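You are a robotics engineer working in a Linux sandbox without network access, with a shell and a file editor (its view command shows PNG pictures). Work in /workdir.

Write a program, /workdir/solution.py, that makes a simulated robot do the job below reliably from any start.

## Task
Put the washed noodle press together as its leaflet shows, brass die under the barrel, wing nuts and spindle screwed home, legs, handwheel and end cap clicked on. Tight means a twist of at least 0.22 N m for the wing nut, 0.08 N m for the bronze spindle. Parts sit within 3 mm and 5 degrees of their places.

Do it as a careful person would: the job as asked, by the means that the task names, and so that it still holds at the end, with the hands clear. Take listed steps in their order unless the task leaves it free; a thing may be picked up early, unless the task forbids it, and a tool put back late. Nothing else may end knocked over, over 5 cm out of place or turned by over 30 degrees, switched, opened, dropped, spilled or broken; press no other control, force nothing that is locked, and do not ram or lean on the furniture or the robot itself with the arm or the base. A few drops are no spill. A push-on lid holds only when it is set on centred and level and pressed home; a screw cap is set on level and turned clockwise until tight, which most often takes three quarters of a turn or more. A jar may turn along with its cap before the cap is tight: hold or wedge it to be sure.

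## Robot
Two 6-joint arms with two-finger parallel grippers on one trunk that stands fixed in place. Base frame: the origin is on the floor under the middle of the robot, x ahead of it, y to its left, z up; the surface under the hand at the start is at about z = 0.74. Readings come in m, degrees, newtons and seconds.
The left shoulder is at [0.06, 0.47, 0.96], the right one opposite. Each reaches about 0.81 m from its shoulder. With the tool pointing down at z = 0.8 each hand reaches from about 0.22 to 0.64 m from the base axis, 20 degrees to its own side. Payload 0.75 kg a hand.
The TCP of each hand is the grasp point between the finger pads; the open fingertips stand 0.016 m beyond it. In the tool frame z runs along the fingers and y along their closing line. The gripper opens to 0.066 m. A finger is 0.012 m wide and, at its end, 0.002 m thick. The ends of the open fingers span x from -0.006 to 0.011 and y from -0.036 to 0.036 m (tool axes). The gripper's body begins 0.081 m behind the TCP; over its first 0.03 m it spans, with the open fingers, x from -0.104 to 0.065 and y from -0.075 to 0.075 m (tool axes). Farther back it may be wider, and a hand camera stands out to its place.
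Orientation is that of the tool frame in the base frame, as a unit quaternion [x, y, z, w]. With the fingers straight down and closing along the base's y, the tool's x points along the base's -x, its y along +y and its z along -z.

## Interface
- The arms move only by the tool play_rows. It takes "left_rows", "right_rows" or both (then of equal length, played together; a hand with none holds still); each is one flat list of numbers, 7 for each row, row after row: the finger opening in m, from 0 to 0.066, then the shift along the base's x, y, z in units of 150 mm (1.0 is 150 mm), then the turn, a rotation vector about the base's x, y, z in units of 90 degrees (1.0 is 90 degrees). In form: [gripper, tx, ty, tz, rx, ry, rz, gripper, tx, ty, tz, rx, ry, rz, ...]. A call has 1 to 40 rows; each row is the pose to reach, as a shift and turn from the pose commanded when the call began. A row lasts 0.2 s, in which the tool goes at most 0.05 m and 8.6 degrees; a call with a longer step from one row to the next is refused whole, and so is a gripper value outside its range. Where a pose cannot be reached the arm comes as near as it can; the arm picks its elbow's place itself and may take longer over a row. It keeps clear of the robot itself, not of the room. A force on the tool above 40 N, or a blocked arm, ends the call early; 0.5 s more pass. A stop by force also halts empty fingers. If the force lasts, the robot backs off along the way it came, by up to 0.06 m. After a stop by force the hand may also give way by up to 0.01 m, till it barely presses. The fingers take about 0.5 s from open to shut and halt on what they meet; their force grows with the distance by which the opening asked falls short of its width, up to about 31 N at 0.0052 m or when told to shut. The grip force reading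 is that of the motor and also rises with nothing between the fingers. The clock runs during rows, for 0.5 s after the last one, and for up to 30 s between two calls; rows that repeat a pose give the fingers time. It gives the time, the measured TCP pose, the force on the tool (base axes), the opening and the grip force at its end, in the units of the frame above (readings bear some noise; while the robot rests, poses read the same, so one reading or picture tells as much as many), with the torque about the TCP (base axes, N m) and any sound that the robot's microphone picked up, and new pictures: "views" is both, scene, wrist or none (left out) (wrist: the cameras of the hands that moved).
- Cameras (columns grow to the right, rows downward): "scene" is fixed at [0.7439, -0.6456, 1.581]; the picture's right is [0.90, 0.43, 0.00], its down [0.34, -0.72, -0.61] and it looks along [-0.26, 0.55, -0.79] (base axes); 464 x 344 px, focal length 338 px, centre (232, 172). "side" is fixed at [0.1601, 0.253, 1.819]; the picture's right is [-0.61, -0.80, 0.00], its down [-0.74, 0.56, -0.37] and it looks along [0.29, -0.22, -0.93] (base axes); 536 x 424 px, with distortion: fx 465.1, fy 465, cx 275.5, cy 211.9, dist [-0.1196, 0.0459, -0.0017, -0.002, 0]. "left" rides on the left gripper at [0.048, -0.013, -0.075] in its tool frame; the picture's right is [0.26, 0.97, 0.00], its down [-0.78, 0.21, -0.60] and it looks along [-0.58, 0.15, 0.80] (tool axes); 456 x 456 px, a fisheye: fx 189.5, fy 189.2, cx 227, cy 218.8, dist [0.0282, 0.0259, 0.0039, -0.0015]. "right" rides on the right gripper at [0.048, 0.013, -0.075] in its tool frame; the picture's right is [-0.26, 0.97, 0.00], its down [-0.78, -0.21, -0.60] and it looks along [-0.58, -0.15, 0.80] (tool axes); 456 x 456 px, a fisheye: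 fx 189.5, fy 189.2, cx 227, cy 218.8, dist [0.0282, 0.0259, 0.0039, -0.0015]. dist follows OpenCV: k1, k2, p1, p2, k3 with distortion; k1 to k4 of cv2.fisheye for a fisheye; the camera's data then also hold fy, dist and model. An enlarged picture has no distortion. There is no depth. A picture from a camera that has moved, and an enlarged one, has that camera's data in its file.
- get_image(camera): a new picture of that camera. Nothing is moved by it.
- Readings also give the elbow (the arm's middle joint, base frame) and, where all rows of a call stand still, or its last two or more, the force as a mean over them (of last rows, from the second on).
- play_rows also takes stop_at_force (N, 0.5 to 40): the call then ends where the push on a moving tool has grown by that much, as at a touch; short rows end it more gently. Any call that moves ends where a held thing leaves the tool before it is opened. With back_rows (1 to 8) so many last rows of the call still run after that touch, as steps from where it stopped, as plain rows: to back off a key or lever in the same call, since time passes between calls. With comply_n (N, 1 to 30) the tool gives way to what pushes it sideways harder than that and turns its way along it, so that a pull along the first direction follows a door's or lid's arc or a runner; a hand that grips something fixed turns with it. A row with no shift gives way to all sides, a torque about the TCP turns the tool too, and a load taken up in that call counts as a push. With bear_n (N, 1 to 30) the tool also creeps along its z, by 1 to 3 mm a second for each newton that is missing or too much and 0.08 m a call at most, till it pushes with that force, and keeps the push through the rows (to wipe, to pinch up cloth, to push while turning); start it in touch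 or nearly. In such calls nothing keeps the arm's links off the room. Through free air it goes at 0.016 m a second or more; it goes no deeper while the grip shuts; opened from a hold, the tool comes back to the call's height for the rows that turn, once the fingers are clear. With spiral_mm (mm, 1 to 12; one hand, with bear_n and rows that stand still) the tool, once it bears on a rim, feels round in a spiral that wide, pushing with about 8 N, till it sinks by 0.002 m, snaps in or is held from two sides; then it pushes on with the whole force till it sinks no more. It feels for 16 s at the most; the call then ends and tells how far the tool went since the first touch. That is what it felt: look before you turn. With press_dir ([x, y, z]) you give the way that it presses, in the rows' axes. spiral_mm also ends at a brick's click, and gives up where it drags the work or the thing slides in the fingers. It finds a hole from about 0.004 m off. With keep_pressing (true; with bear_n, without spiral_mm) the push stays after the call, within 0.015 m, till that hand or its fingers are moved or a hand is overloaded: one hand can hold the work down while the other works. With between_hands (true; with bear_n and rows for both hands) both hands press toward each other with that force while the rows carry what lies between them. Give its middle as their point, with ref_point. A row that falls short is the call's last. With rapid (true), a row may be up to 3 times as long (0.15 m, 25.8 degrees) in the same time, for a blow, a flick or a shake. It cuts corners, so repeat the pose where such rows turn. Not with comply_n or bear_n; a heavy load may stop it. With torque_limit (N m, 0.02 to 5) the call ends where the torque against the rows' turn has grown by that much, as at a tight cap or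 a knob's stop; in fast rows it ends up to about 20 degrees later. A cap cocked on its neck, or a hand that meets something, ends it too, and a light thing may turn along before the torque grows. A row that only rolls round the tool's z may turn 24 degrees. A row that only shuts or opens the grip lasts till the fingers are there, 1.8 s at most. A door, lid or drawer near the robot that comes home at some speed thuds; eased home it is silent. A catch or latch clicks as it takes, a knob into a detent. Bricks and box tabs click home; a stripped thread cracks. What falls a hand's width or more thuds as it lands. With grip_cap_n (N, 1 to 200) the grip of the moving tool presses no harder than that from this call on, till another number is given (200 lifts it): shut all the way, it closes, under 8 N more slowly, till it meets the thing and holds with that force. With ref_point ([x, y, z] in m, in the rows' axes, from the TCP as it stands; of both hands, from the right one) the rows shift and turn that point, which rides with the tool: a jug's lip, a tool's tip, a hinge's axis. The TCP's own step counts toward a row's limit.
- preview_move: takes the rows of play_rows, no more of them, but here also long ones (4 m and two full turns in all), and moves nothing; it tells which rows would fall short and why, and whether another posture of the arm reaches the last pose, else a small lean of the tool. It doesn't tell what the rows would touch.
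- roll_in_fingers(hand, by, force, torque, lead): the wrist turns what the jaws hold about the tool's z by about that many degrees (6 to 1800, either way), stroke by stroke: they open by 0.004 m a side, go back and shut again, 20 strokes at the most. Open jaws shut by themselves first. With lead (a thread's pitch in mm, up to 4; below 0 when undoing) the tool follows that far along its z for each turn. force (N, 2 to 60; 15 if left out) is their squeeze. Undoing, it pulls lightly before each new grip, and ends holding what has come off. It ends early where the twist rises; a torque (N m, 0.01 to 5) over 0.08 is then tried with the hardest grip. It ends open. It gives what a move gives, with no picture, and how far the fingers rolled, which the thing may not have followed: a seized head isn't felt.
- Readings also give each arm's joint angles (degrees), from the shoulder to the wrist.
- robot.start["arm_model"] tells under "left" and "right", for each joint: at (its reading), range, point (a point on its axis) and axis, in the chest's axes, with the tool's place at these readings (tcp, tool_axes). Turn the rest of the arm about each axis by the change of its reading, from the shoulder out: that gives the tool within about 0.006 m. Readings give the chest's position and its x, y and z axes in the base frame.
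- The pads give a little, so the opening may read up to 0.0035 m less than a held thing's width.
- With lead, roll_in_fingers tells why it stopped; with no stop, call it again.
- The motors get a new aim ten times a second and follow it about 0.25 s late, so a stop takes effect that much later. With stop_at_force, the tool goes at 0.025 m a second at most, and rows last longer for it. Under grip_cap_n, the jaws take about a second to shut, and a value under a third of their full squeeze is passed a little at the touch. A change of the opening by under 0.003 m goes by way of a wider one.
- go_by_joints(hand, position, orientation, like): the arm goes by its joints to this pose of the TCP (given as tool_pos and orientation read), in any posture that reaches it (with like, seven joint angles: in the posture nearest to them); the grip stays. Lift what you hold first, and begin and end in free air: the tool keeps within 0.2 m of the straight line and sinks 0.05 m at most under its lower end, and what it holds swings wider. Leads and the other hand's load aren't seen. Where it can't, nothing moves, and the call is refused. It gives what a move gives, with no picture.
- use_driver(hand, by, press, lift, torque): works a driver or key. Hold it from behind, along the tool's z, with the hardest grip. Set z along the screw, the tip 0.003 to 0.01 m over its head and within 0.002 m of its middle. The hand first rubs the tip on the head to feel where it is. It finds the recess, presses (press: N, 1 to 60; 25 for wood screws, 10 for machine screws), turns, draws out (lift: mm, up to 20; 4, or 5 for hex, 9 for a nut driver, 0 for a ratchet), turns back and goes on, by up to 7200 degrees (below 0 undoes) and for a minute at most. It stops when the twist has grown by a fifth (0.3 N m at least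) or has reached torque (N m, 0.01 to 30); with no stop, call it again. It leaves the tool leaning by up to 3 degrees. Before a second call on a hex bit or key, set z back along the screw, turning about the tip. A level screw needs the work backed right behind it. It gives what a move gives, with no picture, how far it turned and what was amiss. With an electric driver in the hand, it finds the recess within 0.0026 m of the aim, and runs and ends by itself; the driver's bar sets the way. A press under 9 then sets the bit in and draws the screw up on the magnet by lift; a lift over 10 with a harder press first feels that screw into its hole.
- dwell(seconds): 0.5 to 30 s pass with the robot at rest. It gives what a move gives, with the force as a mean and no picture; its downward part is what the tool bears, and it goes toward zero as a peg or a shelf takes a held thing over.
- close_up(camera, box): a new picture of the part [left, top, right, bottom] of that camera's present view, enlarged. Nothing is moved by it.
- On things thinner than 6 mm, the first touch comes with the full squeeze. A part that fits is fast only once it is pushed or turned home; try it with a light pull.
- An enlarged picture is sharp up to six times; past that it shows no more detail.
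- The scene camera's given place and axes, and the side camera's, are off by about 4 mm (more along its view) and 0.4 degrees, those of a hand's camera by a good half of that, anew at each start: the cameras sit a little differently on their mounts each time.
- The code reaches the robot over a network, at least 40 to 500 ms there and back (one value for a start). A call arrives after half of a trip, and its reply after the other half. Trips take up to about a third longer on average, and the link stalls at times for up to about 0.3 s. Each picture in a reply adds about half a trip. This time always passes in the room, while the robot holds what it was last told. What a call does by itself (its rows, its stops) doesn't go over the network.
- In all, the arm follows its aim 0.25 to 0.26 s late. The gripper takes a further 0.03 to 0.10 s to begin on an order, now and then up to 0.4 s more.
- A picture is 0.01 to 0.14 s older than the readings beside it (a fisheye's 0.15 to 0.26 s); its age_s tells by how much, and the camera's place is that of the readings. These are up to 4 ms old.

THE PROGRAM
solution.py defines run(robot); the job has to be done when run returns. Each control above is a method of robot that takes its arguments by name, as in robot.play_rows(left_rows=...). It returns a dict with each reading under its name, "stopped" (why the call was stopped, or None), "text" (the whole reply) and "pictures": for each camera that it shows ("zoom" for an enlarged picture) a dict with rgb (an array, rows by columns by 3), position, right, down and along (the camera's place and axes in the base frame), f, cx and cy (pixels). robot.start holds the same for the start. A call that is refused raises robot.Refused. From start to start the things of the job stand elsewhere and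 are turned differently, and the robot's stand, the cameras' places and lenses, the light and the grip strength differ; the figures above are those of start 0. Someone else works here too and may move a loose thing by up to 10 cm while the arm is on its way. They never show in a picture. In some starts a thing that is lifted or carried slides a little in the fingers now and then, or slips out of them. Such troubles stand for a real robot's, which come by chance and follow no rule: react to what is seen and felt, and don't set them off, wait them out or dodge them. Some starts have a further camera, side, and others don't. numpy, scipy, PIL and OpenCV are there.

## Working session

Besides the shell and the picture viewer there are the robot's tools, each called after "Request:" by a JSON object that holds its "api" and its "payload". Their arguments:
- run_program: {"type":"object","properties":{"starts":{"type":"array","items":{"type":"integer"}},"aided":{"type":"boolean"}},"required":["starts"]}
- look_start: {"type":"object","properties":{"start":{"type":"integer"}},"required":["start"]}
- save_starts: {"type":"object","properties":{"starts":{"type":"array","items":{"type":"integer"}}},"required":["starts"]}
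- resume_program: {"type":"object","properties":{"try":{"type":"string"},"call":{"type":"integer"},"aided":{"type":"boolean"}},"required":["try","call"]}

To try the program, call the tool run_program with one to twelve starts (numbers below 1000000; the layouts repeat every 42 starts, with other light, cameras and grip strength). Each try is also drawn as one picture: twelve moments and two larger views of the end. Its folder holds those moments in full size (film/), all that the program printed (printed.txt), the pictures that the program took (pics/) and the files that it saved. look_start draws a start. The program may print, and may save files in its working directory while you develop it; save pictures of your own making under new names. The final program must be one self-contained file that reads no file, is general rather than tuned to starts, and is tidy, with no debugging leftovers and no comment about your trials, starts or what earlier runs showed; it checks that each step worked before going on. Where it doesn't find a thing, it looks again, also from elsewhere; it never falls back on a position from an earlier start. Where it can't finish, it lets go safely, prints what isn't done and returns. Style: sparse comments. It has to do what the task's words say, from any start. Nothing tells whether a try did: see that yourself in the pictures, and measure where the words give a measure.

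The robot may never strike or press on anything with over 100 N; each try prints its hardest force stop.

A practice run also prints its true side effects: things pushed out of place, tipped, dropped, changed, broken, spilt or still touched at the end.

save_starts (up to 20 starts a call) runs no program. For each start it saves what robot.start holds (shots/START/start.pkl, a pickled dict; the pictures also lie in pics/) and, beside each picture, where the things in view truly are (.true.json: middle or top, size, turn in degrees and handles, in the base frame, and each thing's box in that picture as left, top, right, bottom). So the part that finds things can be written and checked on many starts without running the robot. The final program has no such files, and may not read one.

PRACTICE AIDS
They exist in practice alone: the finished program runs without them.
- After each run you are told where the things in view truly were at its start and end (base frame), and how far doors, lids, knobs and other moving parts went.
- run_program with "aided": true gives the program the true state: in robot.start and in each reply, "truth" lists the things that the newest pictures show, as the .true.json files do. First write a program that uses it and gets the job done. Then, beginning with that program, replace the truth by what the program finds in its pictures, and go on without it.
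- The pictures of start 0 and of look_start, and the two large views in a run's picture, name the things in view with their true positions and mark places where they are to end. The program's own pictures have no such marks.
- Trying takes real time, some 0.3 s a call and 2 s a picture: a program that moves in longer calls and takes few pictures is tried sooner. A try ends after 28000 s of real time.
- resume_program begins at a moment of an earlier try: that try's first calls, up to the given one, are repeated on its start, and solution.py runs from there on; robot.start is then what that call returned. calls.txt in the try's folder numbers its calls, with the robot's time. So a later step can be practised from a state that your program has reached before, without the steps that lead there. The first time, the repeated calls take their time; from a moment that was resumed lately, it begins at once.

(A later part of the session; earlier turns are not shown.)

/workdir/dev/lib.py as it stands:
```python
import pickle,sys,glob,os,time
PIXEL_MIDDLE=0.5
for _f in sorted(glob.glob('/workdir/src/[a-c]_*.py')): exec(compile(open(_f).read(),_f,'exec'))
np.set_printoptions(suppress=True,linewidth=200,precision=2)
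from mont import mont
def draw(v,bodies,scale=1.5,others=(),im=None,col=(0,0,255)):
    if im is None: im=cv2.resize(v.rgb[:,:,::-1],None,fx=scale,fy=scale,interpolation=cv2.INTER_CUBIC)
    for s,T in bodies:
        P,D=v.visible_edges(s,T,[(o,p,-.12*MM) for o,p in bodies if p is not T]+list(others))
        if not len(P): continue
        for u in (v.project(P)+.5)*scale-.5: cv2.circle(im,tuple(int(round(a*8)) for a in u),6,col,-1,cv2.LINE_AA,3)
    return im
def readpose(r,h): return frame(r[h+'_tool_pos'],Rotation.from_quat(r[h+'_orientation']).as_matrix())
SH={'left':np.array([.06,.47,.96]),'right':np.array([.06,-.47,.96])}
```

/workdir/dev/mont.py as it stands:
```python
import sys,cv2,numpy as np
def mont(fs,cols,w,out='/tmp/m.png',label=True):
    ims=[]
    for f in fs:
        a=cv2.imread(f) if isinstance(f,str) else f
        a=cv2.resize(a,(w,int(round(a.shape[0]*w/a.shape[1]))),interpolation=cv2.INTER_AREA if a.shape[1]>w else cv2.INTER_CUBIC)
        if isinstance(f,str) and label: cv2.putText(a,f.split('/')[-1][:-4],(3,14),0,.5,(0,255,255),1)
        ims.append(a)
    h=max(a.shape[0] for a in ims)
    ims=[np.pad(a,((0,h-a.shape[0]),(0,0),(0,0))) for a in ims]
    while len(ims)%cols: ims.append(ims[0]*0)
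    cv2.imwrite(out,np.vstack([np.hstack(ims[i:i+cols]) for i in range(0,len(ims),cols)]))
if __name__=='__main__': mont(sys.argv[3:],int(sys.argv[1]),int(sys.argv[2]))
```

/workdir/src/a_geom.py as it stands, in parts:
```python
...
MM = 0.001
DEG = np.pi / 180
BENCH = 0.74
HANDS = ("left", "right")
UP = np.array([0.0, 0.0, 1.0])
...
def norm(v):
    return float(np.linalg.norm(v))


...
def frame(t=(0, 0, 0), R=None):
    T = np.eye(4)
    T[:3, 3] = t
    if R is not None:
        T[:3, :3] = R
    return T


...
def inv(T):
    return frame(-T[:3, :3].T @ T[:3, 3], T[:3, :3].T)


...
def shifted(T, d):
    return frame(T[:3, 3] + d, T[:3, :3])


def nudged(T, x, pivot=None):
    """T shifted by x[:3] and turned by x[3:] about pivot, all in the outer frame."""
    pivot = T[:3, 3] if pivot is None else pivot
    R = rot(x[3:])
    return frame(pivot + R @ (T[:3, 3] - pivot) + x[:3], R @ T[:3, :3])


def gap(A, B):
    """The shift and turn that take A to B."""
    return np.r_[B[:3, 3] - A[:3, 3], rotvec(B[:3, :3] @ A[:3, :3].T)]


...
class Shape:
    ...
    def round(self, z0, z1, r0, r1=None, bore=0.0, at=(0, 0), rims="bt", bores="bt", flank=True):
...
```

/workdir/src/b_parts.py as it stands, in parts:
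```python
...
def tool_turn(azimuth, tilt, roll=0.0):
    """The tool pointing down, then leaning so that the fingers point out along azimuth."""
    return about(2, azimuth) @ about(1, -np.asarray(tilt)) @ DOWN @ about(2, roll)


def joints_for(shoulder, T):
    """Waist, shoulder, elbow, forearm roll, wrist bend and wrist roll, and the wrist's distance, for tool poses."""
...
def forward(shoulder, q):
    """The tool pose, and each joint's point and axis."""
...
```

```bash
cd /workdir/dev; export OMP_NUM_THREADS=1; cat > t9.py <<'E'
from lib import *
O=pickle.load(open('calres.pkl','rb'))
def grav(h,q):
    T,P,A=forward(SH[h],q)
    masses=[(.8,(P[1]+P[2])/2,2),(.7,(P[2]+P[3])/2,3),(.2,P[4],4),(.7,P[5]+.08*T[:3,2],6)]
    return np.array([sum(m*9.8*np.cross(c-P[j],-UP)@A[j] for m,c,k in masses if k>j) for j in range(6)])
for j in range(6):
  for st in O:
    for h in HANDS:
      R=[r for r in O[st] if r['h']==h][:31]
      X=[];Y=[]
      for a,r in zip(R,R[1:]):
        q=joints_for(SH[h],r['read'])[0]; qc=joints_for(SH[h],r['cmd'])[0]
        qb=joints_for(SH[h],nudged(r['cmd'],gap(r['cmd'],a['cmd'])*.15))[0]
        d=(qc-qb)[j]/DEG
        if abs(d)<(.6 if j<3 else .3): continue
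        g=grav(h,q)[j]; s=np.sign(d)
        X.append([1,s,g-(7 if j==1 else 3 if j==2 else 0)]);Y.append((qc-q)[j]/DEG)
      X=np.array(X);Y=np.array(Y); x=np.linalg.lstsq(X,Y,rcond=None)[0]
      print(j,st,h[0],len(Y),x,'res %.2f'%(Y-X@x).std(),'g %.1f %.1f'%(X[:,2].mean(),X[:,2].std()))
R=[r for r in O[4] if r['h']=='left'][43:]
for r in R[:12]+R[24:]:
    q=joints_for(SH['left'],r['read'])[0]; qc=joints_for(SH['left'],r['cmd'])[0]
    print(r['tag'],qc/DEG,q/DEG)
E
python3 t9.py | sed 's/  */ /g'; grep -n "go_by_joints\|preview" -r ../runs/*/calls.txt | head -3; python3 - <<'E'
import pickle
t,f,D=pickle.load(open('/workdir/runs/008_start0/cal.pkl','rb'))
print(D[3]['read']['text'][:1500])
E
```

```text
0 0 l 22 [-0.21 0. 0. ] res 0.35 g 0.0 0.0
0 0 r 24 [0.17 0.18 0. ] res 0.28 g 0.0 0.0
0 4 l 24 [-0.22 -0.08 0. ] res 0.46 g 0.0 0.0
0 4 r 26 [0.22 0.01 0. ] res 0.22 g 0.0 0.0
0 10 l 20 [-0.14 0.06 0. ] res 0.33 g 0.0 0.0
0 10 r 25 [0.23 0.15 0. ] res 0.28 g 0.0 0.0
1 0 l 26 [-0.41 1.3 -0.47] res 0.55 g 0.6 1.0
1 0 r 22 [-0.83 1.07 -0.2 ] res 0.46 g 0.7 0.6
1 4 l 28 [-0.23 0.98 -0.3 ] res 0.48 g -0.4 1.3
1 4 r 23 [-0.87 1.17 -0.67] res 0.52 g -0.1 0.8
1 10 l 28 [-0.49 1.14 -0.37] res 0.54 g 0.2 1.1
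1 10 r 22 [-0.67 0.96 -0.12] res 0.53 g 0.6 0.6
2 0 l 26 [-1.01 0.58 1.72] res 1.10 g 0.7 0.2
2 0 r 23 [ 0.89 0.22 -0.97] res 0.80 g 0.7 0.1
2 4 l 27 [-0.17 0.41 0.86] res 0.68 g 0.6 0.2
2 4 r 22 [-1.55 0.4 2.59] res 1.26 g 0.6 0.2
2 10 l 26 [-0.81 0.44 1.13] res 1.02 g 0.7 0.2
2 10 r 25 [-2.04 0.44 3.38] res 1.00 g 0.7 0.1
3 0 l 29 [ 0.96 -0.17 -3.69] res 1.15 g -0.0 0.1
3 0 r 28 [-0.62 0.15 -0.49] res 0.94 g 0.0 0.1
3 4 l 28 [ 1.24 -0.52 -12.73] res 1.89 g -0.0 0.1
3 4 r 28 [-0.71 0.12 0.34] res 0.89 g -0.0 0.1
3 10 l 28 [ 0.68 -0.35 -4.06] res 1.20 g -0.0 0.1
3 10 r 29 [-0.68 0.36 0.32] res 1.26 g -0.0 0.1
4 0 l 28 [-0.73 0.26 0.06] res 1.06 g 0.2 0.1
4 0 r 29 [-0.54 0.16 -0.14] res 0.96 g 0.2 0.1
4 4 l 30 [-1.14 0.17 0.31] res 0.90 g 0.1 0.1
4 4 r 30 [-0.42 -0.05 0.01] res 1.24 g 0.1 0.1
4 10 l 27 [-0.4 0.31 -0.24] res 0.78 g 0.2 0.1
4 10 r 29 [ 0.15 0.08 -5.57] res 1.24 g 0.2 0.1
5 0 l 30 [-0.64 -0.73 -0. ] res 0.97 g 0.0 0.0
5 0 r 30 [ 0.47 -0.01 0. ] res 0.88 g -0.0 0.0
5 4 l 30 [-1.36 -0.87 -0. ] res 2.02 g 0.0 0.0
5 4 r 30 [ 0.55 -0.19 -0. ] res 0.85 g 0.0 0.0
5 10 l 29 [-0.62 -0.43 -0. ] res 1.16 g 0.0 0.0
5 10 r 30 [0.54 0.08 0. ] res 1.22 g -0.0 0.0
step0 [-50.69 -53.61 86.57 0. 27.04 -0. ] [-50.18 -53.73 87.1 -2.84 27.56 2.79]
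step0 [-50.69 -53.93 87.11 -0. 26.81 0. ] [-50.12 -53.67 87.29 -3.08 27.54 2.99]
step0 [-50.69 -54.24 87.65 0. 26.59 -0. ] [-50.14 -53.76 88.04 -2.92 27.18 2.97]
step0 [-50.69 -54.55 88.19 -0. 26.37 0. ] [-50.1 -53.72 88.29 -3.06 27.29 3.18]
step0 [-50.69 -54.86 88.72 0. 26.14 -0. ] [-50.17 -53.84 88.85 -2.81 26.89 2.92]
step0 [-50.69 -55.17 89.25 -0. 25.93 0. ] [-50.14 -54.18 89.41 -2.86 26.66 3. ]
step0 [-50.69 -54.86 88.72 0. 26.14 -0. ] [-50.14 -54.19 89.36 -2.86 26.73 3. ]
step0 [-50.69 -54.55 88.19 -0. 26.37 0. ] [-50.11 -54.18 89.2 -3.1 26.84 3.21]
step0 [-50.69 -54.24 87.65 0. 26.59 -0. ] [-50.15 -54.24 88.8 -2.94 26.9 2.99]
step0 [-50.69 -53.93 87.11 -0. 26.81 0. ] [-50.19 -54.21 88.07 -2.8 27.23 2.88]
step0 [-50.69 -53.61 86.57 0. 27.04 -0. ] [-50.17 -54.24 87.48 -2.97 27.43 3.07]
step0 [-50.69 -53.3 86.03 -0. 27.27 -0. ] [-50.15 -54.22 87. -2.83 27.53 2.87]
step2 [-50.69 -53.09 86.13 -0. 26.96 0. ] [-50.04 -54.1 86.78 -2.94 27.62 3.05]
step2 [-50.69 -52.89 86.23 -0. 26.65 0. ] [-50.04 -54.09 86.78 -3.01 27.34 3.16]
step2 [-50.69 -52.68 86.33 -0. 26.35 -0. ] [-50.08 -54.06 86.8 -2.88 27.2 3.03]
step2 [-50.69 -52.47 86.43 -0. 26.05 0. ] [-50.04 -53.89 86.87 -3.08 26.82 3.24]
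step2 [-50.69 -52.26 86.52 -0. 25.74 0. ] [-50.04 -53.72 86.87 -3.05 26.51 3.27]
step2 [-50.69 -52.05 86.61 -0. 25.44 -0. ] [-50.14 -53.45 87.01 -2.81 25.99 2.89]
step2 [-50.69 -52.26 86.52 -0. 25.74 0. ] [-50.1 -53.45 87.04 -3.03 26.07 3.21]
step2 [-50.69 -52.47 86.43 -0. 26.05 0. ] [-50.1 -53.42 87.07 -3.02 26.31 3.26]
step2 [-50.69 -52.68 86.33 -0. 26.35 -0. ] [-50.09 -53.4 87.04 -3.21 26.52 3.42]
step2 [-50.69 -52.89 86.23 -0. 26.65 0. ] [-50.14 -53.39 87.04 -2.95 26.92 3.1 ]
step2 [-50.69 -53.09 86.13 -0. 26.96 0. ] [-50.15 -53.37 86.96 -2.86 27.25 2.95]
step2 [-50.69 -53.3 86.03 -0. 27.27 -0. ] [-50.15 -53.41 86.89 -2.95 27.72 3.12]
t: 25.5
left_tool_pos: [0.4947, 0.0986, 0.9344]
left_orientation: [-0.422, 0.894, -0.151, -0.015]
left_ft_force: [18.2, -13.6, 1.5]
left_mean force: [18.37, -14.26, 1.25]
left_moment: [0.23, 0.22, -0.12]
left_gripper_width: 0.0659
left_gripper_force: 0.1
left_joint angles: [37.2, 35.8, 0.0, 62.6, 10.3, 67.2, 84.9]
left_elbow: [0.2388, 0.3335, 1.1687]
right_tool_pos: [0.1991, -0.6003, 1.0565]
right_orientation: [0.002, 1.0, 0.008, 0.004]
right_ft_force: [-1.0, 2.3, -1.6]
right_mean force: [-1.21, 1.88, -0.92]
right_moment: [-0.07, -0.03, -0.04]
right_gripper_width: 0.0661
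right_gripper_force: 0.0
right_joint angles: [-44.1, -32.0, 0.0, 120.0, 0.9, 92.3, -43.9]
right_elbow: [-0.0188, -0.3937, 1.2483]
left joints allow a turn about the tool's z of: [260.0, -90.0]
chest position: [-0.0001, -0.0, 0.9599]
chest axes: [[1.0, 0.0, 0.0], [0.0, 1.0, 0.0], [0.0, 0.0, 1.0]]
```

```bash
cd /workdir/dev; export OMP_NUM_THREADS=1; cat > t9.py <<'E'
from lib import *
O=pickle.load(open('calres.pkl','rb'))
def grav(h,q):
    T,P,A=forward(SH[h],q)
    masses=[(.8,(P[1]+P[2])/2,2),(.7,(P[2]+P[3])/2,3),(.2,P[4],4),(.7,P[5]+.08*T[:3,2],6)]
    return np.array([sum(m*9.8*np.cross(c-P[j],-UP)@A[j] for m,c,k in masses if k>j) for j in range(6)]),np.r_[np.cross(A,T[:3,3]-P).T,A.T]
for st in O:
    for h in HANDS:
      R=[r for r in O[st] if r['h']==h][:31]
      X=[];Y=[];Jn=[];G=[];S=[]
      for a,r in zip(R,R[1:]):
        q=joints_for(SH[h],r['read'])[0]; qc=joints_for(SH[h],r['cmd'])[0]
        qb=joints_for(SH[h],nudged(r['cmd'],gap(r['cmd'],a['cmd'])*.15))[0]
        g,J=grav(h,q); Ji=np.linalg.inv(J)*np.r_[[MM]*3,[DEG]*3]/DEG
        for j in range(6):
          d=(qc-qb)[j]/DEG
          if abs(d)<(.6 if j<3 else .3): continue
          s=np.sign(d); e=np.eye(6)[j]
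          X.append(np.r_[-Ji[j],e*s,e*g[j],e[1]*s*(g[1]-7)]);Y.append((qc-q)[j]/DEG);Jn.append(j);G.append(g[j]);S.append(s)
      X=np.array(X);Y=np.array(Y);Jn=np.array(Jn); x=np.linalg.solve(X.T@X+.001*np.eye(X.shape[1]),X.T@Y); res=Y-X@x
      print(st,h[0],'off',x[:6],'f',x[6:12],'g',x[13:17],x[18:],'res',np.array([res[Jn==j].std() for j in range(6)]))
      if st==4 and h=='left':
        for j in(1,2):
          m=Jn==j; o=np.argsort(np.array(G)[m]); print(np.c_[np.array(G)[m],np.array(S)[m],(Y-X[:,:6]@x[:6])[m]][o].T)
E
python3 t9.py | sed 's/  */ /g'
```

```text
0 l off [ 3.93 -4.19 7.37 -1.19 -0.23 -0.06] f [-0.05 1.1 0.64 -0.21 0.27 -0.64] g [-0.07 -0.44 -3.62 -1.44] [0.2] res [0.34 0.5 1.06 1.09 1.03 0.94]
0 r off [-0.48 -3.08 3.64 0.2 0.44 0. ] f [ 0.21 1.03 0.23 0.16 0.19 -0.04] g [-0.21 0.1 1.42 -0.34] [0.14] res [0.28 0.4 0.75 0.86 0.89 0.72]
4 l off [-3.86 0.41 10.96 -0.64 0.69 -0.62] f [-0.03 0.95 0.26 -0.32 0.22 -0.72] g [-0.2 0.01 -4.1 1.89] [-0.04] res [0.46 0.47 0.73 1.55 1.04 1.41]
[[ 3.75 4.86 4.91 5. 5.19 5.4 5.55 5.65 5.73 5.98 6.04 6.13 6.23 6.87 6.92 7.03 7.07 7.1 7.23 7.36 7.45 7.85 7.92 8.19 8.21 8.26 8.4 8.56]
 [-1. -1. -1. -1. -1. -1. -1. 1. -1. 1. 1. 1. -1. 1. -1. -1. 1. 1. -1. 1. -1. 1. 1. 1. 1. 1. 1. 1. ]
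 [-1.95 -2.56 -1.98 -1.87 -2.06 -1.61 -2.71 0.06 -2.02 -0.3 -0.25 -1.44 -2.86 -0.03 -2.08 -2.44 -1.46 -0.02 -2.34 -0.33 -2. -0.14 -0.97 -0.79 -1.56 -0.04 -0.38 -0.83]]
[[ 3.15 3.3 3.36 3.37 3.41 3.42 3.43 3.48 3.49 3.53 3.58 3.61 3.63 3.64 3.66 3.66 3.67 3.69 3.7 3.71 3.74 3.75 3.76 3.79 3.8 3.82 3.84]
 [ 1. -1. 1. 1. -1. 1. 1. -1. 1. 1. -1. -1. 1. 1. 1. 1. -1. 1. -1. -1. 1. -1. -1. -1. -1. -1. -1. ]
 [-0.22 -0.37 1.18 1.64 -0.17 0.44 0.53 -1.07 0.61 -0.27 -1.06 -0.73 0.16 0.76 -0.2 -0.69 0.12 -0.49 -0.42 -1.16 0.3 0.21 -1.07 -0.34 0.2 0.58 1.93]]
4 r off [10.08 10.4 14.19 2.28 -1.26 0.08] f [-0.1 1.13 0.55 0.28 -0.01 -0.13] g [-0.04 -0.88 -0.97 -2.5 ] [0.21] res [0.27 0.25 0.68 0.74 0.95 0.72]
10 l off [ 3.58 -3.56 8.65 -1.1 -0.5 -0.19] f [ 0.03 1.08 0.51 -0.4 0.3 -0.42] g [-0.09 -0.41 -4.42 -1.25] [-0.05] res [0.32 0.51 0.95 1.11 0.8 1.05]
10 r off [ 0.71 -3.32 4.83 0.31 0.4 -0.13] f [0.22 0.93 0.34 0.37 0.24 0.02] g [-0.2 0.09 2.32 -1.68] [0.26] res [0.28 0.47 1. 1.22 1.17 1.09]
```

```bash
cd /workdir/dev; export OMP_NUM_THREADS=1; sed -i 's/g,J=grav(h,q); Ji=np.linalg.inv(J)\*np.r_\[\[MM\]\*3,\[DEG\]\*3\]\/DEG/g,J=grav(h,q); Ji=np.linalg.inv(J)*np.r_[[MM]*3,[DEG]*3]\/DEG; Ji[:,3:]=Ji[:,3:]@r["read"][:3,:3]/' t9.py; python3 t9.py | sed 's/  */ /g'; python3 - <<'E'
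from lib import *
O=pickle.load(open('calres.pkl','rb'))
U=np.r_[[MM]*3,[DEG]*3]
for r in O[4][:31]:
    g=gap(r['cmd'],r['read'])/U
    print(g[:3],g[3:],r['read'][:3,:3].T@g[3:],r['r']['left_ft_force'],r['r']['left_moment'])
E
```

```text
0 l off [ 0.19 -1.63 7.77 1.05 -0.74 0.09] f [0.1 1.15 0.44 0.14 0.29 0.11] g [-0.15 -0.17 -1.08 -0.74] [0.12] res [0.09 0.22 0.47 0.2 0.32 0.28]
0 r off [ 0.51 -0.27 9.72 -0.69 -0.8 0.1 ] f [0.18 1.07 0.42 0.09 0.28 0.17] g [-0.24 -0.09 -0.91 0.86] [0.24] res [0.1 0.28 0.4 0.19 0.21 0.25]
4 l off [-0.82 1.66 13.41 1.17 -0.86 0.02] f [0.13 1.19 0.37 0.17 0.14 0.17] g [-0.26 -0.04 -0.82 0.42] [0.12] res [0.11 0.35 0.28 0.18 0.25 0.28]
[[ 3.75 4.86 4.91 5. 5.19 5.4 5.55 5.65 5.73 5.98 6.04 6.13 6.23 6.87 6.92 7.03 7.07 7.1 7.23 7.36 7.45 7.85 7.92 8.19 8.21 8.26 8.4 8.56]
 [-1. -1. -1. -1. -1. -1. -1. 1. -1. 1. 1. 1. -1. 1. -1. -1. 1. 1. -1. 1. -1. 1. 1. 1. 1. 1. 1. 1. ]
 [-1.64 -2.84 -2.44 -2.43 -2.2 -2.29 -2.49 -0.32 -2.54 -0.32 -0.46 -1.58 -2.73 -0.36 -2.84 -2.59 -1.53 -0.45 -3.24 -0.44 -2.92 -0.78 -1. -0.54 -0.51 -0.69 -0.45 -0.69]]
[[ 3.15 3.3 3.36 3.37 3.41 3.42 3.43 3.48 3.49 3.53 3.58 3.61 3.63 3.64 3.66 3.66 3.67 3.69 3.7 3.71 3.74 3.75 3.76 3.79 3.8 3.82 3.84]
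 [ 1. -1. 1. 1. -1. 1. 1. -1. 1. 1. -1. -1. 1. 1. 1. 1. -1. 1. -1. -1. 1. -1. -1. -1. -1. -1. -1. ]
 [ 0.36 -0.59 -0.2 0.2 0.15 0.69 0.2 -0.78 0.47 0.05 -0.63 -0.63 -0.08 0.13 0.79 0.05 -0.59 0.23 -0.7 -0.22 0.22 -0.86 -0.31 -0.66 -0.54 0.06 -0.7 ]]
4 r off [-0.27 0.25 7.63 -0.54 -1. -0.03] f [0.11 1.14 0.45 0.09 0.15 0.06] g [-0.21 -0.1 -0.73 0.19] [0.1] res [0.11 0.18 0.18 0.19 0.25 0.24]
10 l off [ 0.27 0.1 8.44 0.85 -0.76 -0.01] f [0.14 1.19 0.55 0.17 0.34 0.12] g [-0.19 -0.16 -0.17 0.43] [0.06] res [0.11 0.32 0.34 0.2 0.26 0.21]
10 r off [ 0.89 1.88 7.68 -0.94 -0.88 -0.09] f [0.09 1. 0.42 0.21 0.2 0.2 ] g [-0.16 -0.19 0.07 -0.18] [0.26] res [0.09 0.24 0.31 0.22 0.21 0.26]
[-0.4   3.25  6.3 ] [-0.67  0.01  0.05] [ 0.63 -0.22 -0.06] [-15.3, 21.9, -2.4] [-0.18, -0.24, -0.03]
[-1.93  0.53 -6.4 ] [1.93 2.96 0.09] [ 3.29 -1.19  0.52] [7.5, -12.5, -3.3] [0.12, 0.06, 0.23]
[-1.63  2.15  2.  ] [ 2.05  1.94 -0.04] [ 2.67 -0.74  0.57] [5.8, -11.6, -3.2] [-0.2, -0.03, -0.15]
[-1.74  2.57  3.6 ] [-0.11  1.36 -0.22] [1.37 0.02 0.18] [-14.7, 19.2, -4.4] [-0.23, -0.22, -0.06]
[-1.24  2.1  -9.91] [ 0.66  2.46 -0.78] [2.15 1.32 0.85] [10.2, -11.6, -1.8] [-0.12, 0.02, -0.02]
[ -1.67   1.39 -11.27] [ 1.59  0.59 -0.11] [-1.55 -0.69  0.06] [13.3, -11.5, 0.2] [0.19, 0.12, -0.12]
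[-1.39  1.92 -7.  ] [1.72 0.23 0.37] [-1.15 -1.35 -0.09] [9.4, -10.5, -2.0] [0.16, 0.23, -0.07]
[-0.77  3.23 -2.6 ] [ 0.5   1.05 -0.42] [0.11 1.16 0.42] [8.7, -10.6, -2.4] [0.14, 0.11, 0.12]
[-1.06  3.61  3.95] [-0.28  0.72 -0.  ] [ 0.71  0.25 -0.19] [-6.7, 16.4, -3.2] [-0.25, -0.19, 0.0]
[-1.69 -0.93 -0.1 ] [0.17 1.99 0.02] [ 1.88  0.66 -0.06] [7.5, -10.8, -2.1] [-0.27, -0.1, 0.03]
[-0.89  2.45 -1.7 ] [ 0.74  0.39 -0.05] [-0.81  0.07  0.19] [8.1, -7.5, -0.4] [0.21, 0.21, 0.0]
[-4.77  2.36  4.79] [-0.65  0.52 -0.96] [1.24 0.1  0.25] [-10.1, 5.3, 2.0] [0.23, 0.19, 0.0]
[-0.83  4.54  4.53] [-0.39  1.64 -0.5 ] [ 1.76 -0.03 -0.03] [-8.0, 12.6, -2.7] [-0.31, -0.05, -0.06]
[-2.25  0.5   0.7 ] [-0.15  1.5  -1.02] [ 1.74  0.5  -0.14] [5.0, -5.3, 1.7] [0.06, 0.03, -0.03]
[-0.57  1.28 -2.63] [ 0.03  0.69 -0.41] [0.21 0.68 0.37] [9.9, -9.7, -2.7] [-0.18, -0.24, -0.09]
[-0.65  7.66  4.3 ] [0.15 1.08 0.15] [ 0.66  0.69 -0.55] [-5.5, 12.5, 0.8] [0.3, 0.11, 0.0]
[-4.23  1.68  5.1 ] [-0.36  1.94 -0.49] [ 1.95 -0.59 -0.03] [-11.4, 10.4, -3.0] [-0.24, -0.12, 0.05]
[-1.99  4.75  3.2 ] [1.25 2.3  0.17] [ 2.48 -0.86  0.09] [-11.1, 14.5, -1.7] [0.13, 0.25, 0.14]
[ 1.54  0.67 -9.79] [1.52 0.61 0.03] [-1.42  0.82 -0.03] [10.1, -17.7, 1.4] [0.27, 0.06, -0.06]
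[ 0.31 -1.06 -6.77] [1.03 2.47 0.11] [ 2.41  1.11 -0.38] [9.8, -11.9, 0.1] [-0.01, -0.13, 0.02]
[1.56 1.54 0.03] [ 0.15  1.38 -0.52] [ 1.27  0.57 -0.5 ] [5.3, -6.4, 2.6] [0.22, 0.14, -0.15]
[-2.43 -0.19  3.  ] [ 0.03  1.51 -1.24] [ 1.84 -0.35  0.53] [-10.0, 13.5, 0.2] [-0.23, -0.07, -0.14]
[ 0.49 -0.8  -3.96] [-0.06  0.88 -0.06] [-0.01  0.78 -0.43] [10.9, -6.2, -1.0] [-0.07, -0.03, 0.03]
[-1.79  3.08  7.71] [ 0.68 -1.38  0.04] [ 0.73 -1.34  0.18] [-5.2, 10.9, -2.8] [-0.21, -0.2, -0.05]
[-4.5   0.43  5.1 ] [-0.57  1.13 -0.02] [ 1.25 -0.06 -0.19] [-17.1, 12.5, -2.2] [-0.12, -0.26, 0.07]
[ -0.27   0.24 -12.86] [ 1.13  0.85 -0.14] [-1.28  0.62  0.15] [4.5, -6.0, -4.0] [-0.24, -0.16, -0.03]
[-1.81  3.41  4.64] [ 1.49 -0.65  0.49] [ 0.42 -1.64 -0.05] [-9.7, 17.5, -4.2] [-0.27, -0.07, -0.03]
[-1.27  0.89  5.4 ] [ 0.38 -0.75  0.1 ] [ 0.33 -0.78 -0.02] [-15.0, 17.4, -7.9] [-0.26, -0.11, -0.01]
[ 0.39 -0.35 -2.  ] [ 1.59 -0.17  0.28] [-1.04 -1.23  0.17] [5.9, -12.3, -1.9] [0.22, 0.16, 0.08]
[-4.71  2.3   7.  ] [-0.65  1.1  -0.9 ] [ 1.56 -0.07 -0.12] [-9.7, 5.1, 1.7] [0.03, -0.23, 0.13]
[-1.   1.9 10.5] [-1.02  0.65 -0.57] [ 1.28 -0.37 -0.08] [1.1, -2.4, 5.6] [0.27, 0.16, -0.04]
```

```bash
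cd /workdir/dev; export OMP_NUM_THREADS=1; cat > t9.py <<'E'
from lib import *
O=pickle.load(open('calres.pkl','rb'))
def grav(h,q):
    T,P,A=forward(SH[h],q)
    masses=[(.8,(P[1]+P[2])/2,2),(.7,(P[2]+P[3])/2,3),(.2,P[4],4),(.7,P[5]+.08*T[:3,2],6)]
    return np.array([sum(m*9.8*np.cross(c-P[j],-UP)@A[j] for m,c,k in masses if k>j) for j in range(6)]),np.r_[np.cross(A,T[:3,3]-P).T,A.T]
for st in O:
    for h in HANDS:
      R=[r for r in O[st] if r['h']==h]
      X=[];Y=[];Jn=[];TT=[]
      for r in R:
        q=joints_for(SH[h],r['read'])[0]; qc=joints_for(SH[h],r['cmd'])[0]
        g,J=grav(h,q); Ji=np.linalg.inv(J)*np.r_[[MM]*3,[DEG]*3]/DEG; Ji[:,3:]=Ji[:,3:]@r["read"][:3,:3]
        tau=-J.T@np.r_[r['r'][h+'_mean force'],r['r'][h+'_moment']]; TT.append(tau)
        for j in range(6):
          e=np.eye(6)[j]
          X.append(np.r_[-Ji[j],e*tau[j],e*g[j]]);Y.append((qc-q)[j]/DEG);Jn.append(j)
      X=np.array(X);Y=np.array(Y);Jn=np.array(Jn); x=np.linalg.solve(X.T@X+.001*np.eye(X.shape[1]),X.T@Y); res=Y-X@x
      print(st,h[0],'off',x[:6],'1/k',x[6:12],'g',x[13:17],'res',np.array([res[Jn==j].std() for j in range(6)]))
      print('    tau lo/hi',np.percentile(TT[:31],15,axis=0),np.percentile(TT[:31],85,axis=0))
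E
python3 t9.py | sed 's/  */ /g'
```

```text
0 l off [ 1.31 -2.06 5.24 0.94 -0.72 -0.04] 1/k [ 0.09 0.04 0.1 -0.15 -0.06 -0.73] g [-0.07 -0.18 -2.59 -2.48] res [0.11 0.93 0.31 0.19 0.3 0.29]
 tau lo/hi [-0.87 -2.29 -5.23 -0.2 -3.69 -0.06] [0.58 0.59 4.04 0.22 2.62 0.06]
0 r off [ 0.96 0.79 7.2 -0.66 -0.73 0.06] 1/k [ 0.1 0.13 0.1 -0.21 -0.02 -0.71] g [-0.12 -0.14 -1.84 0.27] res [0.13 0.87 0.25 0.2 0.26 0.27]
 tau lo/hi [-1.16 -2.53 -5.42 -0.15 -3.98 -0.04] [0.48 0.69 4.28 0.3 2.96 0.06]
4 l off [ 0.34 0.17 11.02 1.12 -0.83 0.02] 1/k [ 0.13 0.2 0.12 -0.09 -0.06 -0.67] g [-0.12 -0.14 -2.89 -0.23] res [0.12 0.89 0.18 0.26 0.22 0.35]
 tau lo/hi [-0.7 -1.75 -4.74 -0.23 -3.67 -0.06] [0.58 0.29 3.85 0.22 2.86 0.05]
4 r off [ 0.28 0.47 5.81 -0.57 -0.94 0.01] 1/k [ 0.06 0.22 0.09 -0.03 0. -0.69] g [-0.1 -0.13 -1.41 -0.21] res [0.12 0.78 0.22 0.25 0.26 0.3 ]
 tau lo/hi [-0.94 -1.88 -4.66 -0.32 -3.05 -0.05] [ 0.55 -0.28 3.48 0.23 2.26 0.06]
10 l off [ 0.96 -0.67 6.26 0.77 -0.78 -0.02] 1/k [ 0.12 0.12 0.11 -0.19 -0.1 -1.07] g [-0.09 -0.16 -2.73 -1.31] res [0.13 0.89 0.31 0.25 0.27 0.3 ]
 tau lo/hi [-0.63 -1.62 -4.52 -0.15 -3.13 -0.05] [0.39 0.43 3.74 0.26 2.3 0.07]
10 r off [ 1.62 2.71 6.38 -0.85 -0.86 -0.12] 1/k [ 0.1 0.13 0.11 -0.2 -0.05 -0.52] g [-0.05 -0.27 -1.52 -0.28] res [0.11 0.8 0.23 0.21 0.23 0.27]
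 tau lo/hi [-0.97 -2.43 -5.25 -0.26 -3.66 -0.04] [0.47 0.68 3.71 0.27 2.63 0.06]
```

```bash
cd /workdir/dev; export OMP_NUM_THREADS=1; cat > t9.py <<'E'
from lib import *
O=pickle.load(open('calres.pkl','rb'))
OFF={(0,'left'):[1.05,-.74,0],(4,'right'):[-.54,-1,0]}
for (st,h),o in OFF.items():
  R=[r for r in O[st] if r['h']==h]
  for back in (0,.1,.2):
    E=[];T_=[];M=[]
    for r in R:
        q=joints_for(SH[h],r['read'])[0]; qc=joints_for(SH[h],r['cmd']@frame(R=rot(np.array(o)*DEG)))[0]
        T,P,A=forward(SH[h],q); p=T[:3,3]-back*T[:3,2]
        E.append((qc-q)/DEG); T_.append(-np.cross(A,p-P)@r['r'][h+'_mean force']); M.append(-A@r['r'][h+'_moment'])
    E,T_,M=map(np.array,(E,T_,M))
    print(back,[round(np.corrcoef(E[:,j],T_[:,j])[0,1],2) for j in range(3)],[round(np.corrcoef(E[:,j],M[:,j])[0,1],2) for j in range(6)])
  print(np.c_[E[31:62,:3],T_[31:62,:3],[r['r'][h+'_mean force'] for r in R[31:62]]]) if st==0 else 0
E
python3 t9.py | sed 's/  */ /g;s/np.float64//g'
```

```text
0 [(0.37), (0.1), (0.45)] [(-0.02), (0.28), (-0.31), (0.49), (0.45), (-0.39)]
0.1 [(0.49), (0.72), (0.46)] [(-0.02), (0.28), (-0.31), (0.49), (0.45), (-0.39)]
0.2 [(0.65), (0.93), (0.46)] [(-0.02), (0.28), (-0.31), (0.49), (0.45), (-0.39)]
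[[ 0.08 0.48 -0.25 -0.09 1.6 -1.85 -10.99 11.25 0.53]
 [ 0.02 -1.88 0.76 0.1 -3.15 1.51 13.19 -13.45 -3.71]
 [ 0.04 -1.73 0.47 -0.3 -2.91 1.55 13.32 -12.45 -3.31]
 [ 0.39 -1.64 0.41 0.29 -2.24 0.49 6.56 -7.46 -3.11]
 [ 0.33 -1.69 -0.13 0.33 -2.7 -2.09 -3.07 2.15 -5.95]
 [ 0.17 -0.5 0.68 0.31 -0.25 1.76 7.38 -8.28 1.3 ]
 [ -0.14 -0.56 0.68 -0.41 0.33 1.28 5.16 -3.95 1.71]
 [ 0.21 -0.47 0.41 0.34 -0.27 0.59 2.52 -3.5 0.15]
 [ 0.17 -1.95 0.67 -0.03 -2.88 1.56 12.91 -12.87 -3.29]
 [ 0.13 -0.1 -0.57 0.16 -0.29 -2. -7.69 7.25 -2.27]
 [ 0.08 -0.13 0.05 0.17 0.77 -0.33 -3.33 2.84 0.84]
 [ 0.08 -0.15 0.14 0.05 0.73 -1.69 -8.63 8.48 -0.51]
 [ 0.08 -0.51 0.8 -0.03 0.32 0.77 2.49 -2.39 1.21]
 [ 0.09 -0.86 0.93 0.11 -0.24 1.74 7.48 -7.8 1.24]
 [ 0.06 -1.22 0.81 0.01 -1. 1.84 9.62 -9.65 0.06]
 [ 0.03 -1.5 1. -0.11 -1.55 1.81 10.85 -10.5 -0.89]
 [ 0.08 -1.78 0.87 -0.32 -2.4 1.72 12.53 -11.61 -2.44]
 [ 0.11 -2.11 1.14 -0.1 -2.96 1.59 12.81 -12.53 -3.52]
 [ 0.11 -1.73 0.54 -0.17 -2.5 -0.17 4.94 -4.46 -4.17]
 [ 0.1 -1.32 0.02 0.25 -2.21 -2.29 -4.69 3.97 -5.42]
 [ 0.1 -0.97 0.04 -0.04 -1.4 -2.29 -6.04 6.17 -4.17]
 [ 0.1 -0.55 0.1 -0.13 -0.36 -2.24 -8.05 8.43 -2.57]
 [ 0.07 -0.25 0.05 -0. 0.43 -2.07 -9.39 9.39 -1.28]
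 [ 0.09 0.07 0.18 0.06 1.05 -2.15 -11.26 11.08 -0.54]
 [ 0.3 0.05 0.25 0.35 0.79 -1.88 -9.99 8.98 -0.67]
 [ 0.27 0.02 0.35 0.28 0.88 -1.26 -7.61 6.74 0.07]
 [ 0.3 0. 0.39 0.48 1.08 -0.81 -6.48 5.02 0.8 ]
 [ 0.23 0.01 0.39 0.19 1.34 -0.93 -7.21 6.47 1.07]
 [ 0.24 0.02 0.35 0.47 1.16 -1.07 -7.81 6.23 0.66]
 [ 0.22 -0.03 0.49 0.4 0.92 -1.09 -7.26 5.82 0.28]
 [ -0.02 -0.07 0.56 -0.02 0.88 -1.18 -6.98 6.72 0.14]]
0 [(0.27), (0.36), (0.44)] [(-0.04), (0.19), (-0.36), (0.52), (0.47), (-0.45)]
0.1 [(0.38), (0.81), (0.48)] [(-0.04), (0.19), (-0.36), (0.52), (0.47), (-0.45)]
0.2 [(0.53), (0.92), (0.54)] [(-0.04), (0.19), (-0.36), (0.52), (0.47), (-0.45)]
```

```bash
cd /workdir; python3 - <<'E'
import json,glob,collections
S=collections.defaultdict(set)
for f in glob.glob('shots/*/pics/*scene*.true.json'):
    d=json.load(open(f)); d=d if isinstance(d,list) else d.get('things',d)
    for t in d: S[t['name']].add(tuple(t['size']))
for k,v in S.items(): print(k,v)
E
python3 - <<'E'
import pickle
s=pickle.load(open('/workdir/shots/3/start.pkl','rb'))
print(s.keys()); print(s['arm_model']['left']); print({k:v for k,v in s['pictures']['left'].items() if k!='rgb'})
import numpy as np
for i in range(0,20,3):
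    s=pickle.load(open(f'/workdir/shots/{i}/start.pkl','rb')); print(s['chest position'],s['arm_model']['left']['joints'][0]['point'] if 'joints' in s['arm_model']['left'] else '',s['left_tool_pos'],s['right_tool_pos'],s['left_orientation'])
E
```

```text
green press base {(0.21, 0.17, 0.032)}
white catch dish {(0.084, 0.082, 0.029)}
press table {(0.19, 0.1, 0.134)}
brass die {(0.044, 0.044, 0.018)}
black die {(0.044, 0.044, 0.018)}
white die {(0.044, 0.044, 0.018)}
orange seal {(0.059, 0.059, 0.005)}
steel barrel {(0.059, 0.059, 0.07)}
cream piston {(0.051, 0.051, 0.076)}
blue barrel lid {(0.059, 0.059, 0.016)}
green yoke {(0.15, 0.036, 0.014)}
steel leg {(0.022, 0.022, 0.071)}
wing nut {(0.038, 0.018, 0.019)}
dict_keys(['stopped', 'text', 't', 'left_tool_pos', 'left_orientation', 'left_ft_force', 'left_moment', 'left_gripper_width', 'left_gripper_force', 'left_joint angles', 'left_elbow', 'right_tool_pos', 'right_orientation', 'right_ft_force', 'right_moment', 'right_gripper_width', 'right_gripper_force', 'right_joint angles', 'right_elbow', 'chest position', 'chest axes', 'pictures', 'arm_model'])
{'at': [51.44, 14.68, 0.0, 77.03, 0.0, 89.11, 51.39], 'range': [[-175.0, 175.0], [-104.0, 70.0], [0.0, 0.0], [2.0, 178.0], [-175.0, 175.0], [-105.0, 126.0], [-175.0, 175.0]], 'point': [[0.06, 0.47, -0.048], [0.06, 0.47, 0.0], [0.06, 0.47, 0.0], [0.1433, 0.3655, 0.2751], [0.2679, 0.2092, 0.2692], [0.3302, 0.131, 0.2662], [0.3293, 0.1322, 0.1615]], 'axis': [[0.0, 0.0, -1.0], [0.782, 0.6233, 0.0], [0.0, 0.0, 0.0], [0.782, 0.6233, 0.0], [-0.623, 0.7816, 0.0297], [0.782, 0.6233, 0.0], [0.0089, -0.0112, 0.9999]], 'slides': [False, False, False, False, False, False, False], 'tcp': [0.3285, 0.1333, 0.0665], 'tool_axes': [[-1.0, 0.0001, 0.0081], [0.0002, 0.9999, 0.0112], [-0.0081, 0.0112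, -0.9999]]}
{'position': array([0.2822, 0.1191, 1.1022]), 'right': array([-0.256 ,  0.9665,  0.0135]), 'down': array([0.7806, 0.1984, 0.5927]), 'along': array([ 0.5703,  0.1623, -0.8053]), 'f': 189.5, 'cx': 227.0, 'cy': 218.8, 'fy': 189.2, 'dist': array([ 0.0282,  0.0259,  0.0039, -0.0015]), 'model': 'fisheye', 'age_s': 0.195}
[-0.0001, -0.0, 0.9599]  [0.3342, 0.1172, 1.0215] [0.3663, -0.2017, 0.9895] [0.0, 1.0, 0.005, -0.003]
[0.0001, -0.0001, 0.9599]  [0.3284, 0.1333, 1.0265] [0.3192, -0.1535, 1.0425] [0.0, 1.0, 0.005, -0.004]
[0.0001, -0.0001, 0.9601]  [0.353, 0.0304, 1.0048] [0.4056, -0.3724, 1.0609] [0.001, 1.0, 0.007, -0.004]
[0.0001, 0.0001, 0.9599]  [0.3524, 0.03, 0.9764] [0.3488, -0.2312, 1.0834] [0.0, 1.0, 0.007, -0.004]
[-0.0, -0.0001, 0.96]  [0.2728, 0.0996, 1.0572] [0.4202, -0.2603, 1.0308] [0.001, 1.0, 0.005, -0.002]
[0.0002, 0.0, 0.96]  [0.3562, 0.2207, 1.0519] [0.2736, -0.0974, 1.0767] [0.0, 1.0, 0.003, -0.002]
[0.0001, -0.0001, 0.96]  [0.3403, 0.0998, 1.0235] [0.3248, -0.1411, 1.0356] [0.0, 1.0, 0.005, -0.004]
```

```bash
cd /workdir; sed -i 's/^BENCH = 0.74$/BENCH = 0.74\nPIXEL_MIDDLE = 0.5/' src/a_geom.py; cat > src/d_arm.py <<'E'


# ---------------------------------------------------------------- arms

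OPEN = 0.066
FRICTION = np.array([0.13, 1.12, 0.42, 0.13, 0.2, 0.13]) * DEG
LINK_MASSES = (0.8, 0.7, 0.2, 0.7)


class Setback(Exception):
    """A step did not go as planned."""


def jacobian_at(shoulder, q):
    T, points, axes = forward(shoulder, q)
    return T, np.r_[np.cross(axes, T[:3, 3] - points).T, axes.T]


def weight_torques(shoulder, q):
    T, P, A = forward(shoulder, q)
    centres = [(P[1] + P[2]) / 2, (P[2] + P[3]) / 2, P[4], P[5] + 0.08 * T[:3, 2]]
    loads = list(zip(LINK_MASSES, centres, (2, 3, 4, 6)))
    return np.array([sum(m * 9.8 * np.cross(UP, c - P[j]) @ A[j] for m, c, k in loads if k > j) for j in range(6)])


class Misreading:
    """Learns how the true tool pose differs from the read one: joint offsets plus a part that varies with posture."""

    def __init__(self, shoulder):
        self.shoulder, self.samples, self.solved = shoulder, [], None

    def features(self, q):
        T, J = jacobian_at(self.shoulder, q)
        slide = np.r_[np.eye(3), np.zeros((3, 3))]
        return np.hstack([J * np.array([1.3, 1.3, 1.3, 3, 3, 2.5]) * DEG, slide * 7 * MM, slide @ T[:3, :3] * 2 * MM])

    def kernel(self, qa, Fa, qb, Fb):
        apart = (((qa[:, None] - qb[None]) / [0.3, 0.35, 0.5, 0.6, 0.6, 1.0]) ** 2).sum(-1)
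        local = np.diag([2.2 * MM] * 3 + [0.55 * DEG] * 3) ** 2
        return Fa @ Fb.T + np.kron(0.85 * np.exp(-0.5 * apart) + 0.15 * np.exp(-8 * apart), local)

    def add(self, q, error, cov):
        noise = cov + np.diag([0.35 * MM] * 3 + [0.1 * DEG] * 3) ** 2
        self.samples = [s for s in self.samples if np.abs(s[0] - q).max() > 0.05][-45:] + [(q, self.features(q), error, noise)]
        qs, F = np.array([s[0] for s in self.samples]), np.vstack([s[1] for s in self.samples])
        K = self.kernel(qs, F, qs, F)
        for i, s in enumerate(self.samples):
            K[6 * i:6 * i + 6, 6 * i:6 * i + 6] += s[3]
        K = np.linalg.inv(K)
        self.solved = qs, F, K, K @ np.concatenate([s[2] for s in self.samples])

    def predict(self, q):
        F = self.features(q)
        cov = self.kernel(q[None], F, q[None], F)
        if self.solved is None:
            return np.zeros(6), cov
        qs, Fs, K, weights = self.solved
        cross = self.kernel(q[None], F, qs, Fs)
        return cross @ weights, cov - cross @ K @ cross.T


class Arm:
    """One arm. Its moves are aimed at read poses, and lead each joint by the lag that its friction causes."""

    def __init__(self, link, hand):
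        self.link, self.hand = link, hand
        start = link.last
        self.shoulder = np.array(start["arm_model"][hand]["point"][1]) + np.round(start["chest position"], 3)
        self.misreading = Misreading(self.shoulder)
        self.command = self.read
        self.opening = OPEN
        self.learned = np.zeros((2, 6))
        self.held = None

    def reading(self, name):
        return self.link.last[f"{self.hand}_{name}"]

    @property
    def read(self):
        return frame(self.reading("tool_pos"), Rotation.from_quat(self.reading("orientation")).as_matrix())

    @property
    def width(self):
        return float(self.reading("gripper_width"))

    def joints(self, T):
        return joints_for(self.shoulder, T)[0]

    def true_of(self, T):
        return nudged(T, self.misreading.predict(self.joints(T))[0])

    def read_of(self, T):
        guess = T
        for _ in range(3):
            guess = nudged(T, -self.misreading.predict(self.joints(guess))[0])
        return guess

    def lags(self, q):
        """Command minus joint angle while each joint runs down (row 0) or up (row 1)."""
        load = weight_torques(self.shoulder, q)
        friction = FRICTION + np.eye(6)[1] * 0.14 * DEG * (load[1] - 7)
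        sag = -load * [0, 0.1, 0.05, 0.7, 0, 0] * DEG
        return np.array([sag - friction, sag + friction]) + self.learned

    def resync(self, T=None):
        """Makes the commanded pose known again."""
        T = self.command if T is None else T
        self.link.call("go_by_joints", hand=self.hand, position=T[:3, 3].tolist(), like=list(self.reading("joint angles")),
                       orientation=Rotation.from_matrix(T[:3, :3]).as_quat().tolist())
        self.command = T

    def play(self, poses, openings=None, **options):
        """Plays commanded poses, with further rows between any that lie too far apart."""
        openings = [self.opening] * len(poses) if openings is None else openings
        steps, last = [], self.command
        for T, opening in zip(poses, openings):
            d = gap(last, T)
            count = int(max(norm(d[:3]) / 0.047, norm(d[3:]) / (8.2 * DEG))) + 1
            steps += [(nudged(last, d * (k + 1) / count), opening) for k in range(count)]
            last = T
        while steps:
            rows = []
            for T, opening in steps[:40]:
                d = gap(self.command, T)
                if norm(d[3:]) > 170 * DEG:
                    break
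                rows += [float(opening), *(d[:3] / 0.15).tolist(), *(d[3:] / (90 * DEG)).tolist()]
            (T, self.opening), steps = steps[len(rows) // 7 - 1], steps[len(rows) // 7:]
            reply = self.link.call("play_rows", **{f"{self.hand}_rows": rows}, **options)
            self.command = T
            if reply["stopped"] or "out of reach" in reply["text"]:
                self.command = self.read
                raise Setback(f"the {self.hand} arm was stopped ({reply['stopped'] or 'out of reach'})")
        return reply

    def follow(self, path, learn=True, **options):
        """Runs through read poses, one to a row."""
        q = self.joints(self.read)
        first, lead, ways = q, self.joints(self.command) - q, np.zeros(6)
        poses = []
        for T in path:
            target = self.joints(T)
            low, high = self.lags(target)
            moves = np.abs(target - q) > [0.012 * DEG] * 3 + np.array([0, 0, 0, 0.06, 0.04, 0.06]) * DEG if 0 else np.abs(target - q) > STILL
            ways = np.where(moves, np.sign(target - q), ways)
            inside = np.clip(lead, 0.8 * low + 0.2 * high, 0.2 * low + 0.8 * high)
            lead = np.where(ways > 0, high, np.where(ways < 0, low, inside))
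            q = np.where(moves, target, q)
            poses.append(forward(self.shoulder, target + lead)[0])
        reply = self.play(poses, **options)
        if learn:
            now = self.joints(self.read)
            miss = target - now
            for j in np.nonzero(ways)[0]:
                side = int(ways[j] > 0)
                self.learned[side, j] += np.clip(miss[j], -0.5 * FRICTION[j], 0.5 * FRICTION[j]) * (0.8 if j < 3 else 0.4)
        return reply

    def line(self, T, pace=6 * MM, **options):
        """Goes straight to a read pose, slowing toward the end."""
        start = self.read
        d = gap(start, T)
        count = int(max(norm(d[:3]), norm(d[3:]) * 0.15) / pace) + 1
        u = np.arange(1, count + 2) / (count + 1)
        return self.follow([nudged(start, d * (1 - (1 - s) ** 2)) for s in u], **options)


STILL = np.array([0.012, 0.012, 0.02, 0.08, 0.05, 0.08]) * DEG


class Link:
    """The robot and its latest readings."""

    def __init__(self, robot):
        self.robot, self.last = robot, dict(robot.start)

    def call(self, name, **arguments):
        try:
            reply = getattr(self.robot, name)(**arguments)
        except self.robot.Refused as refusal:
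            raise Setback(f"{name} was refused: {refusal}") from None
        self.last.update(reply)
        return reply
E
sed -i 's/moves = np.abs(target - q) > \[0.012.*/moves = np.abs(target - q) > STILL/' src/d_arm.py
sed -i 's/\[a-c\]_/[a-z]_/' dev/lib.py
cat > solution.py <<'E'
import sys; sys.path.insert(0,'/workdir/dev')
from lib import *
U=np.r_[[MM]*3,[DEG]*3]
def run(robot):
    L=Link(robot); A={h:Arm(L,h) for h in HANDS}; rng=np.random.default_rng(0); D=[]
    for h in HANDS:
        a=A[h]; t0=L.last['t']; r0=a.read; a.resync(); print('resync',L.last['t']-t0,gap(r0,a.read)/U, L.last['text'][:100] if h=='left' else '')
        sg=1 if h=='left' else -1
        a.play([frame([.2,sg*.6,1.05],DOWN)])
    print(robot.preview_move(left_rows=[.06,0,0,.1,0,0,0]))
    for h in HANDS:
      a=A[h]; sg=1 if h=='left' else -1
      for p,tilt in(([.55,sg*.03,.93],35),([.45,sg*.15,.9],15)):
        az=np.arctan2(p[1]-sg*.47,p[0]-.06); H=frame(p,tool_turn(az,tilt*DEG))
        a.line(shifted(H,[0,0,.1]),pace=.04,learn=False); a.line(H,pace=.02)
        def rec(tag,T,**k):
            before=(a.read,a.command,a.learned.copy()); a.line(T,**k); D.append(dict(h=h,tag=tag,T=T,before=before,read=a.read,cmd=a.command,t=L.last['t'],F=a.reading('ft_force')))
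        for i in range(10):
            T=nudged(H,np.r_[rng.normal(size=3)*2*MM,rng.normal(size=3)*.5*DEG])
            for k in range(3): rec(k,T)
        for i in range(4):
            rec('down',shifted(H,[0,0,-.01])); rec('down2',shifted(H,[0,0,-.02])); rec('up',shifted(H,[0,0,.02])); rec('hover',H)
        print(h,a.learned/DEG)
        a.line(shifted(H,[0,0,.1]),pace=.04,learn=False)
      a.line(frame([.2,sg*.6,1.05],DOWN),pace=.04,learn=False)
    pickle.dump(D,open('d.pkl','wb'))
E
```

```text
(no output)
```

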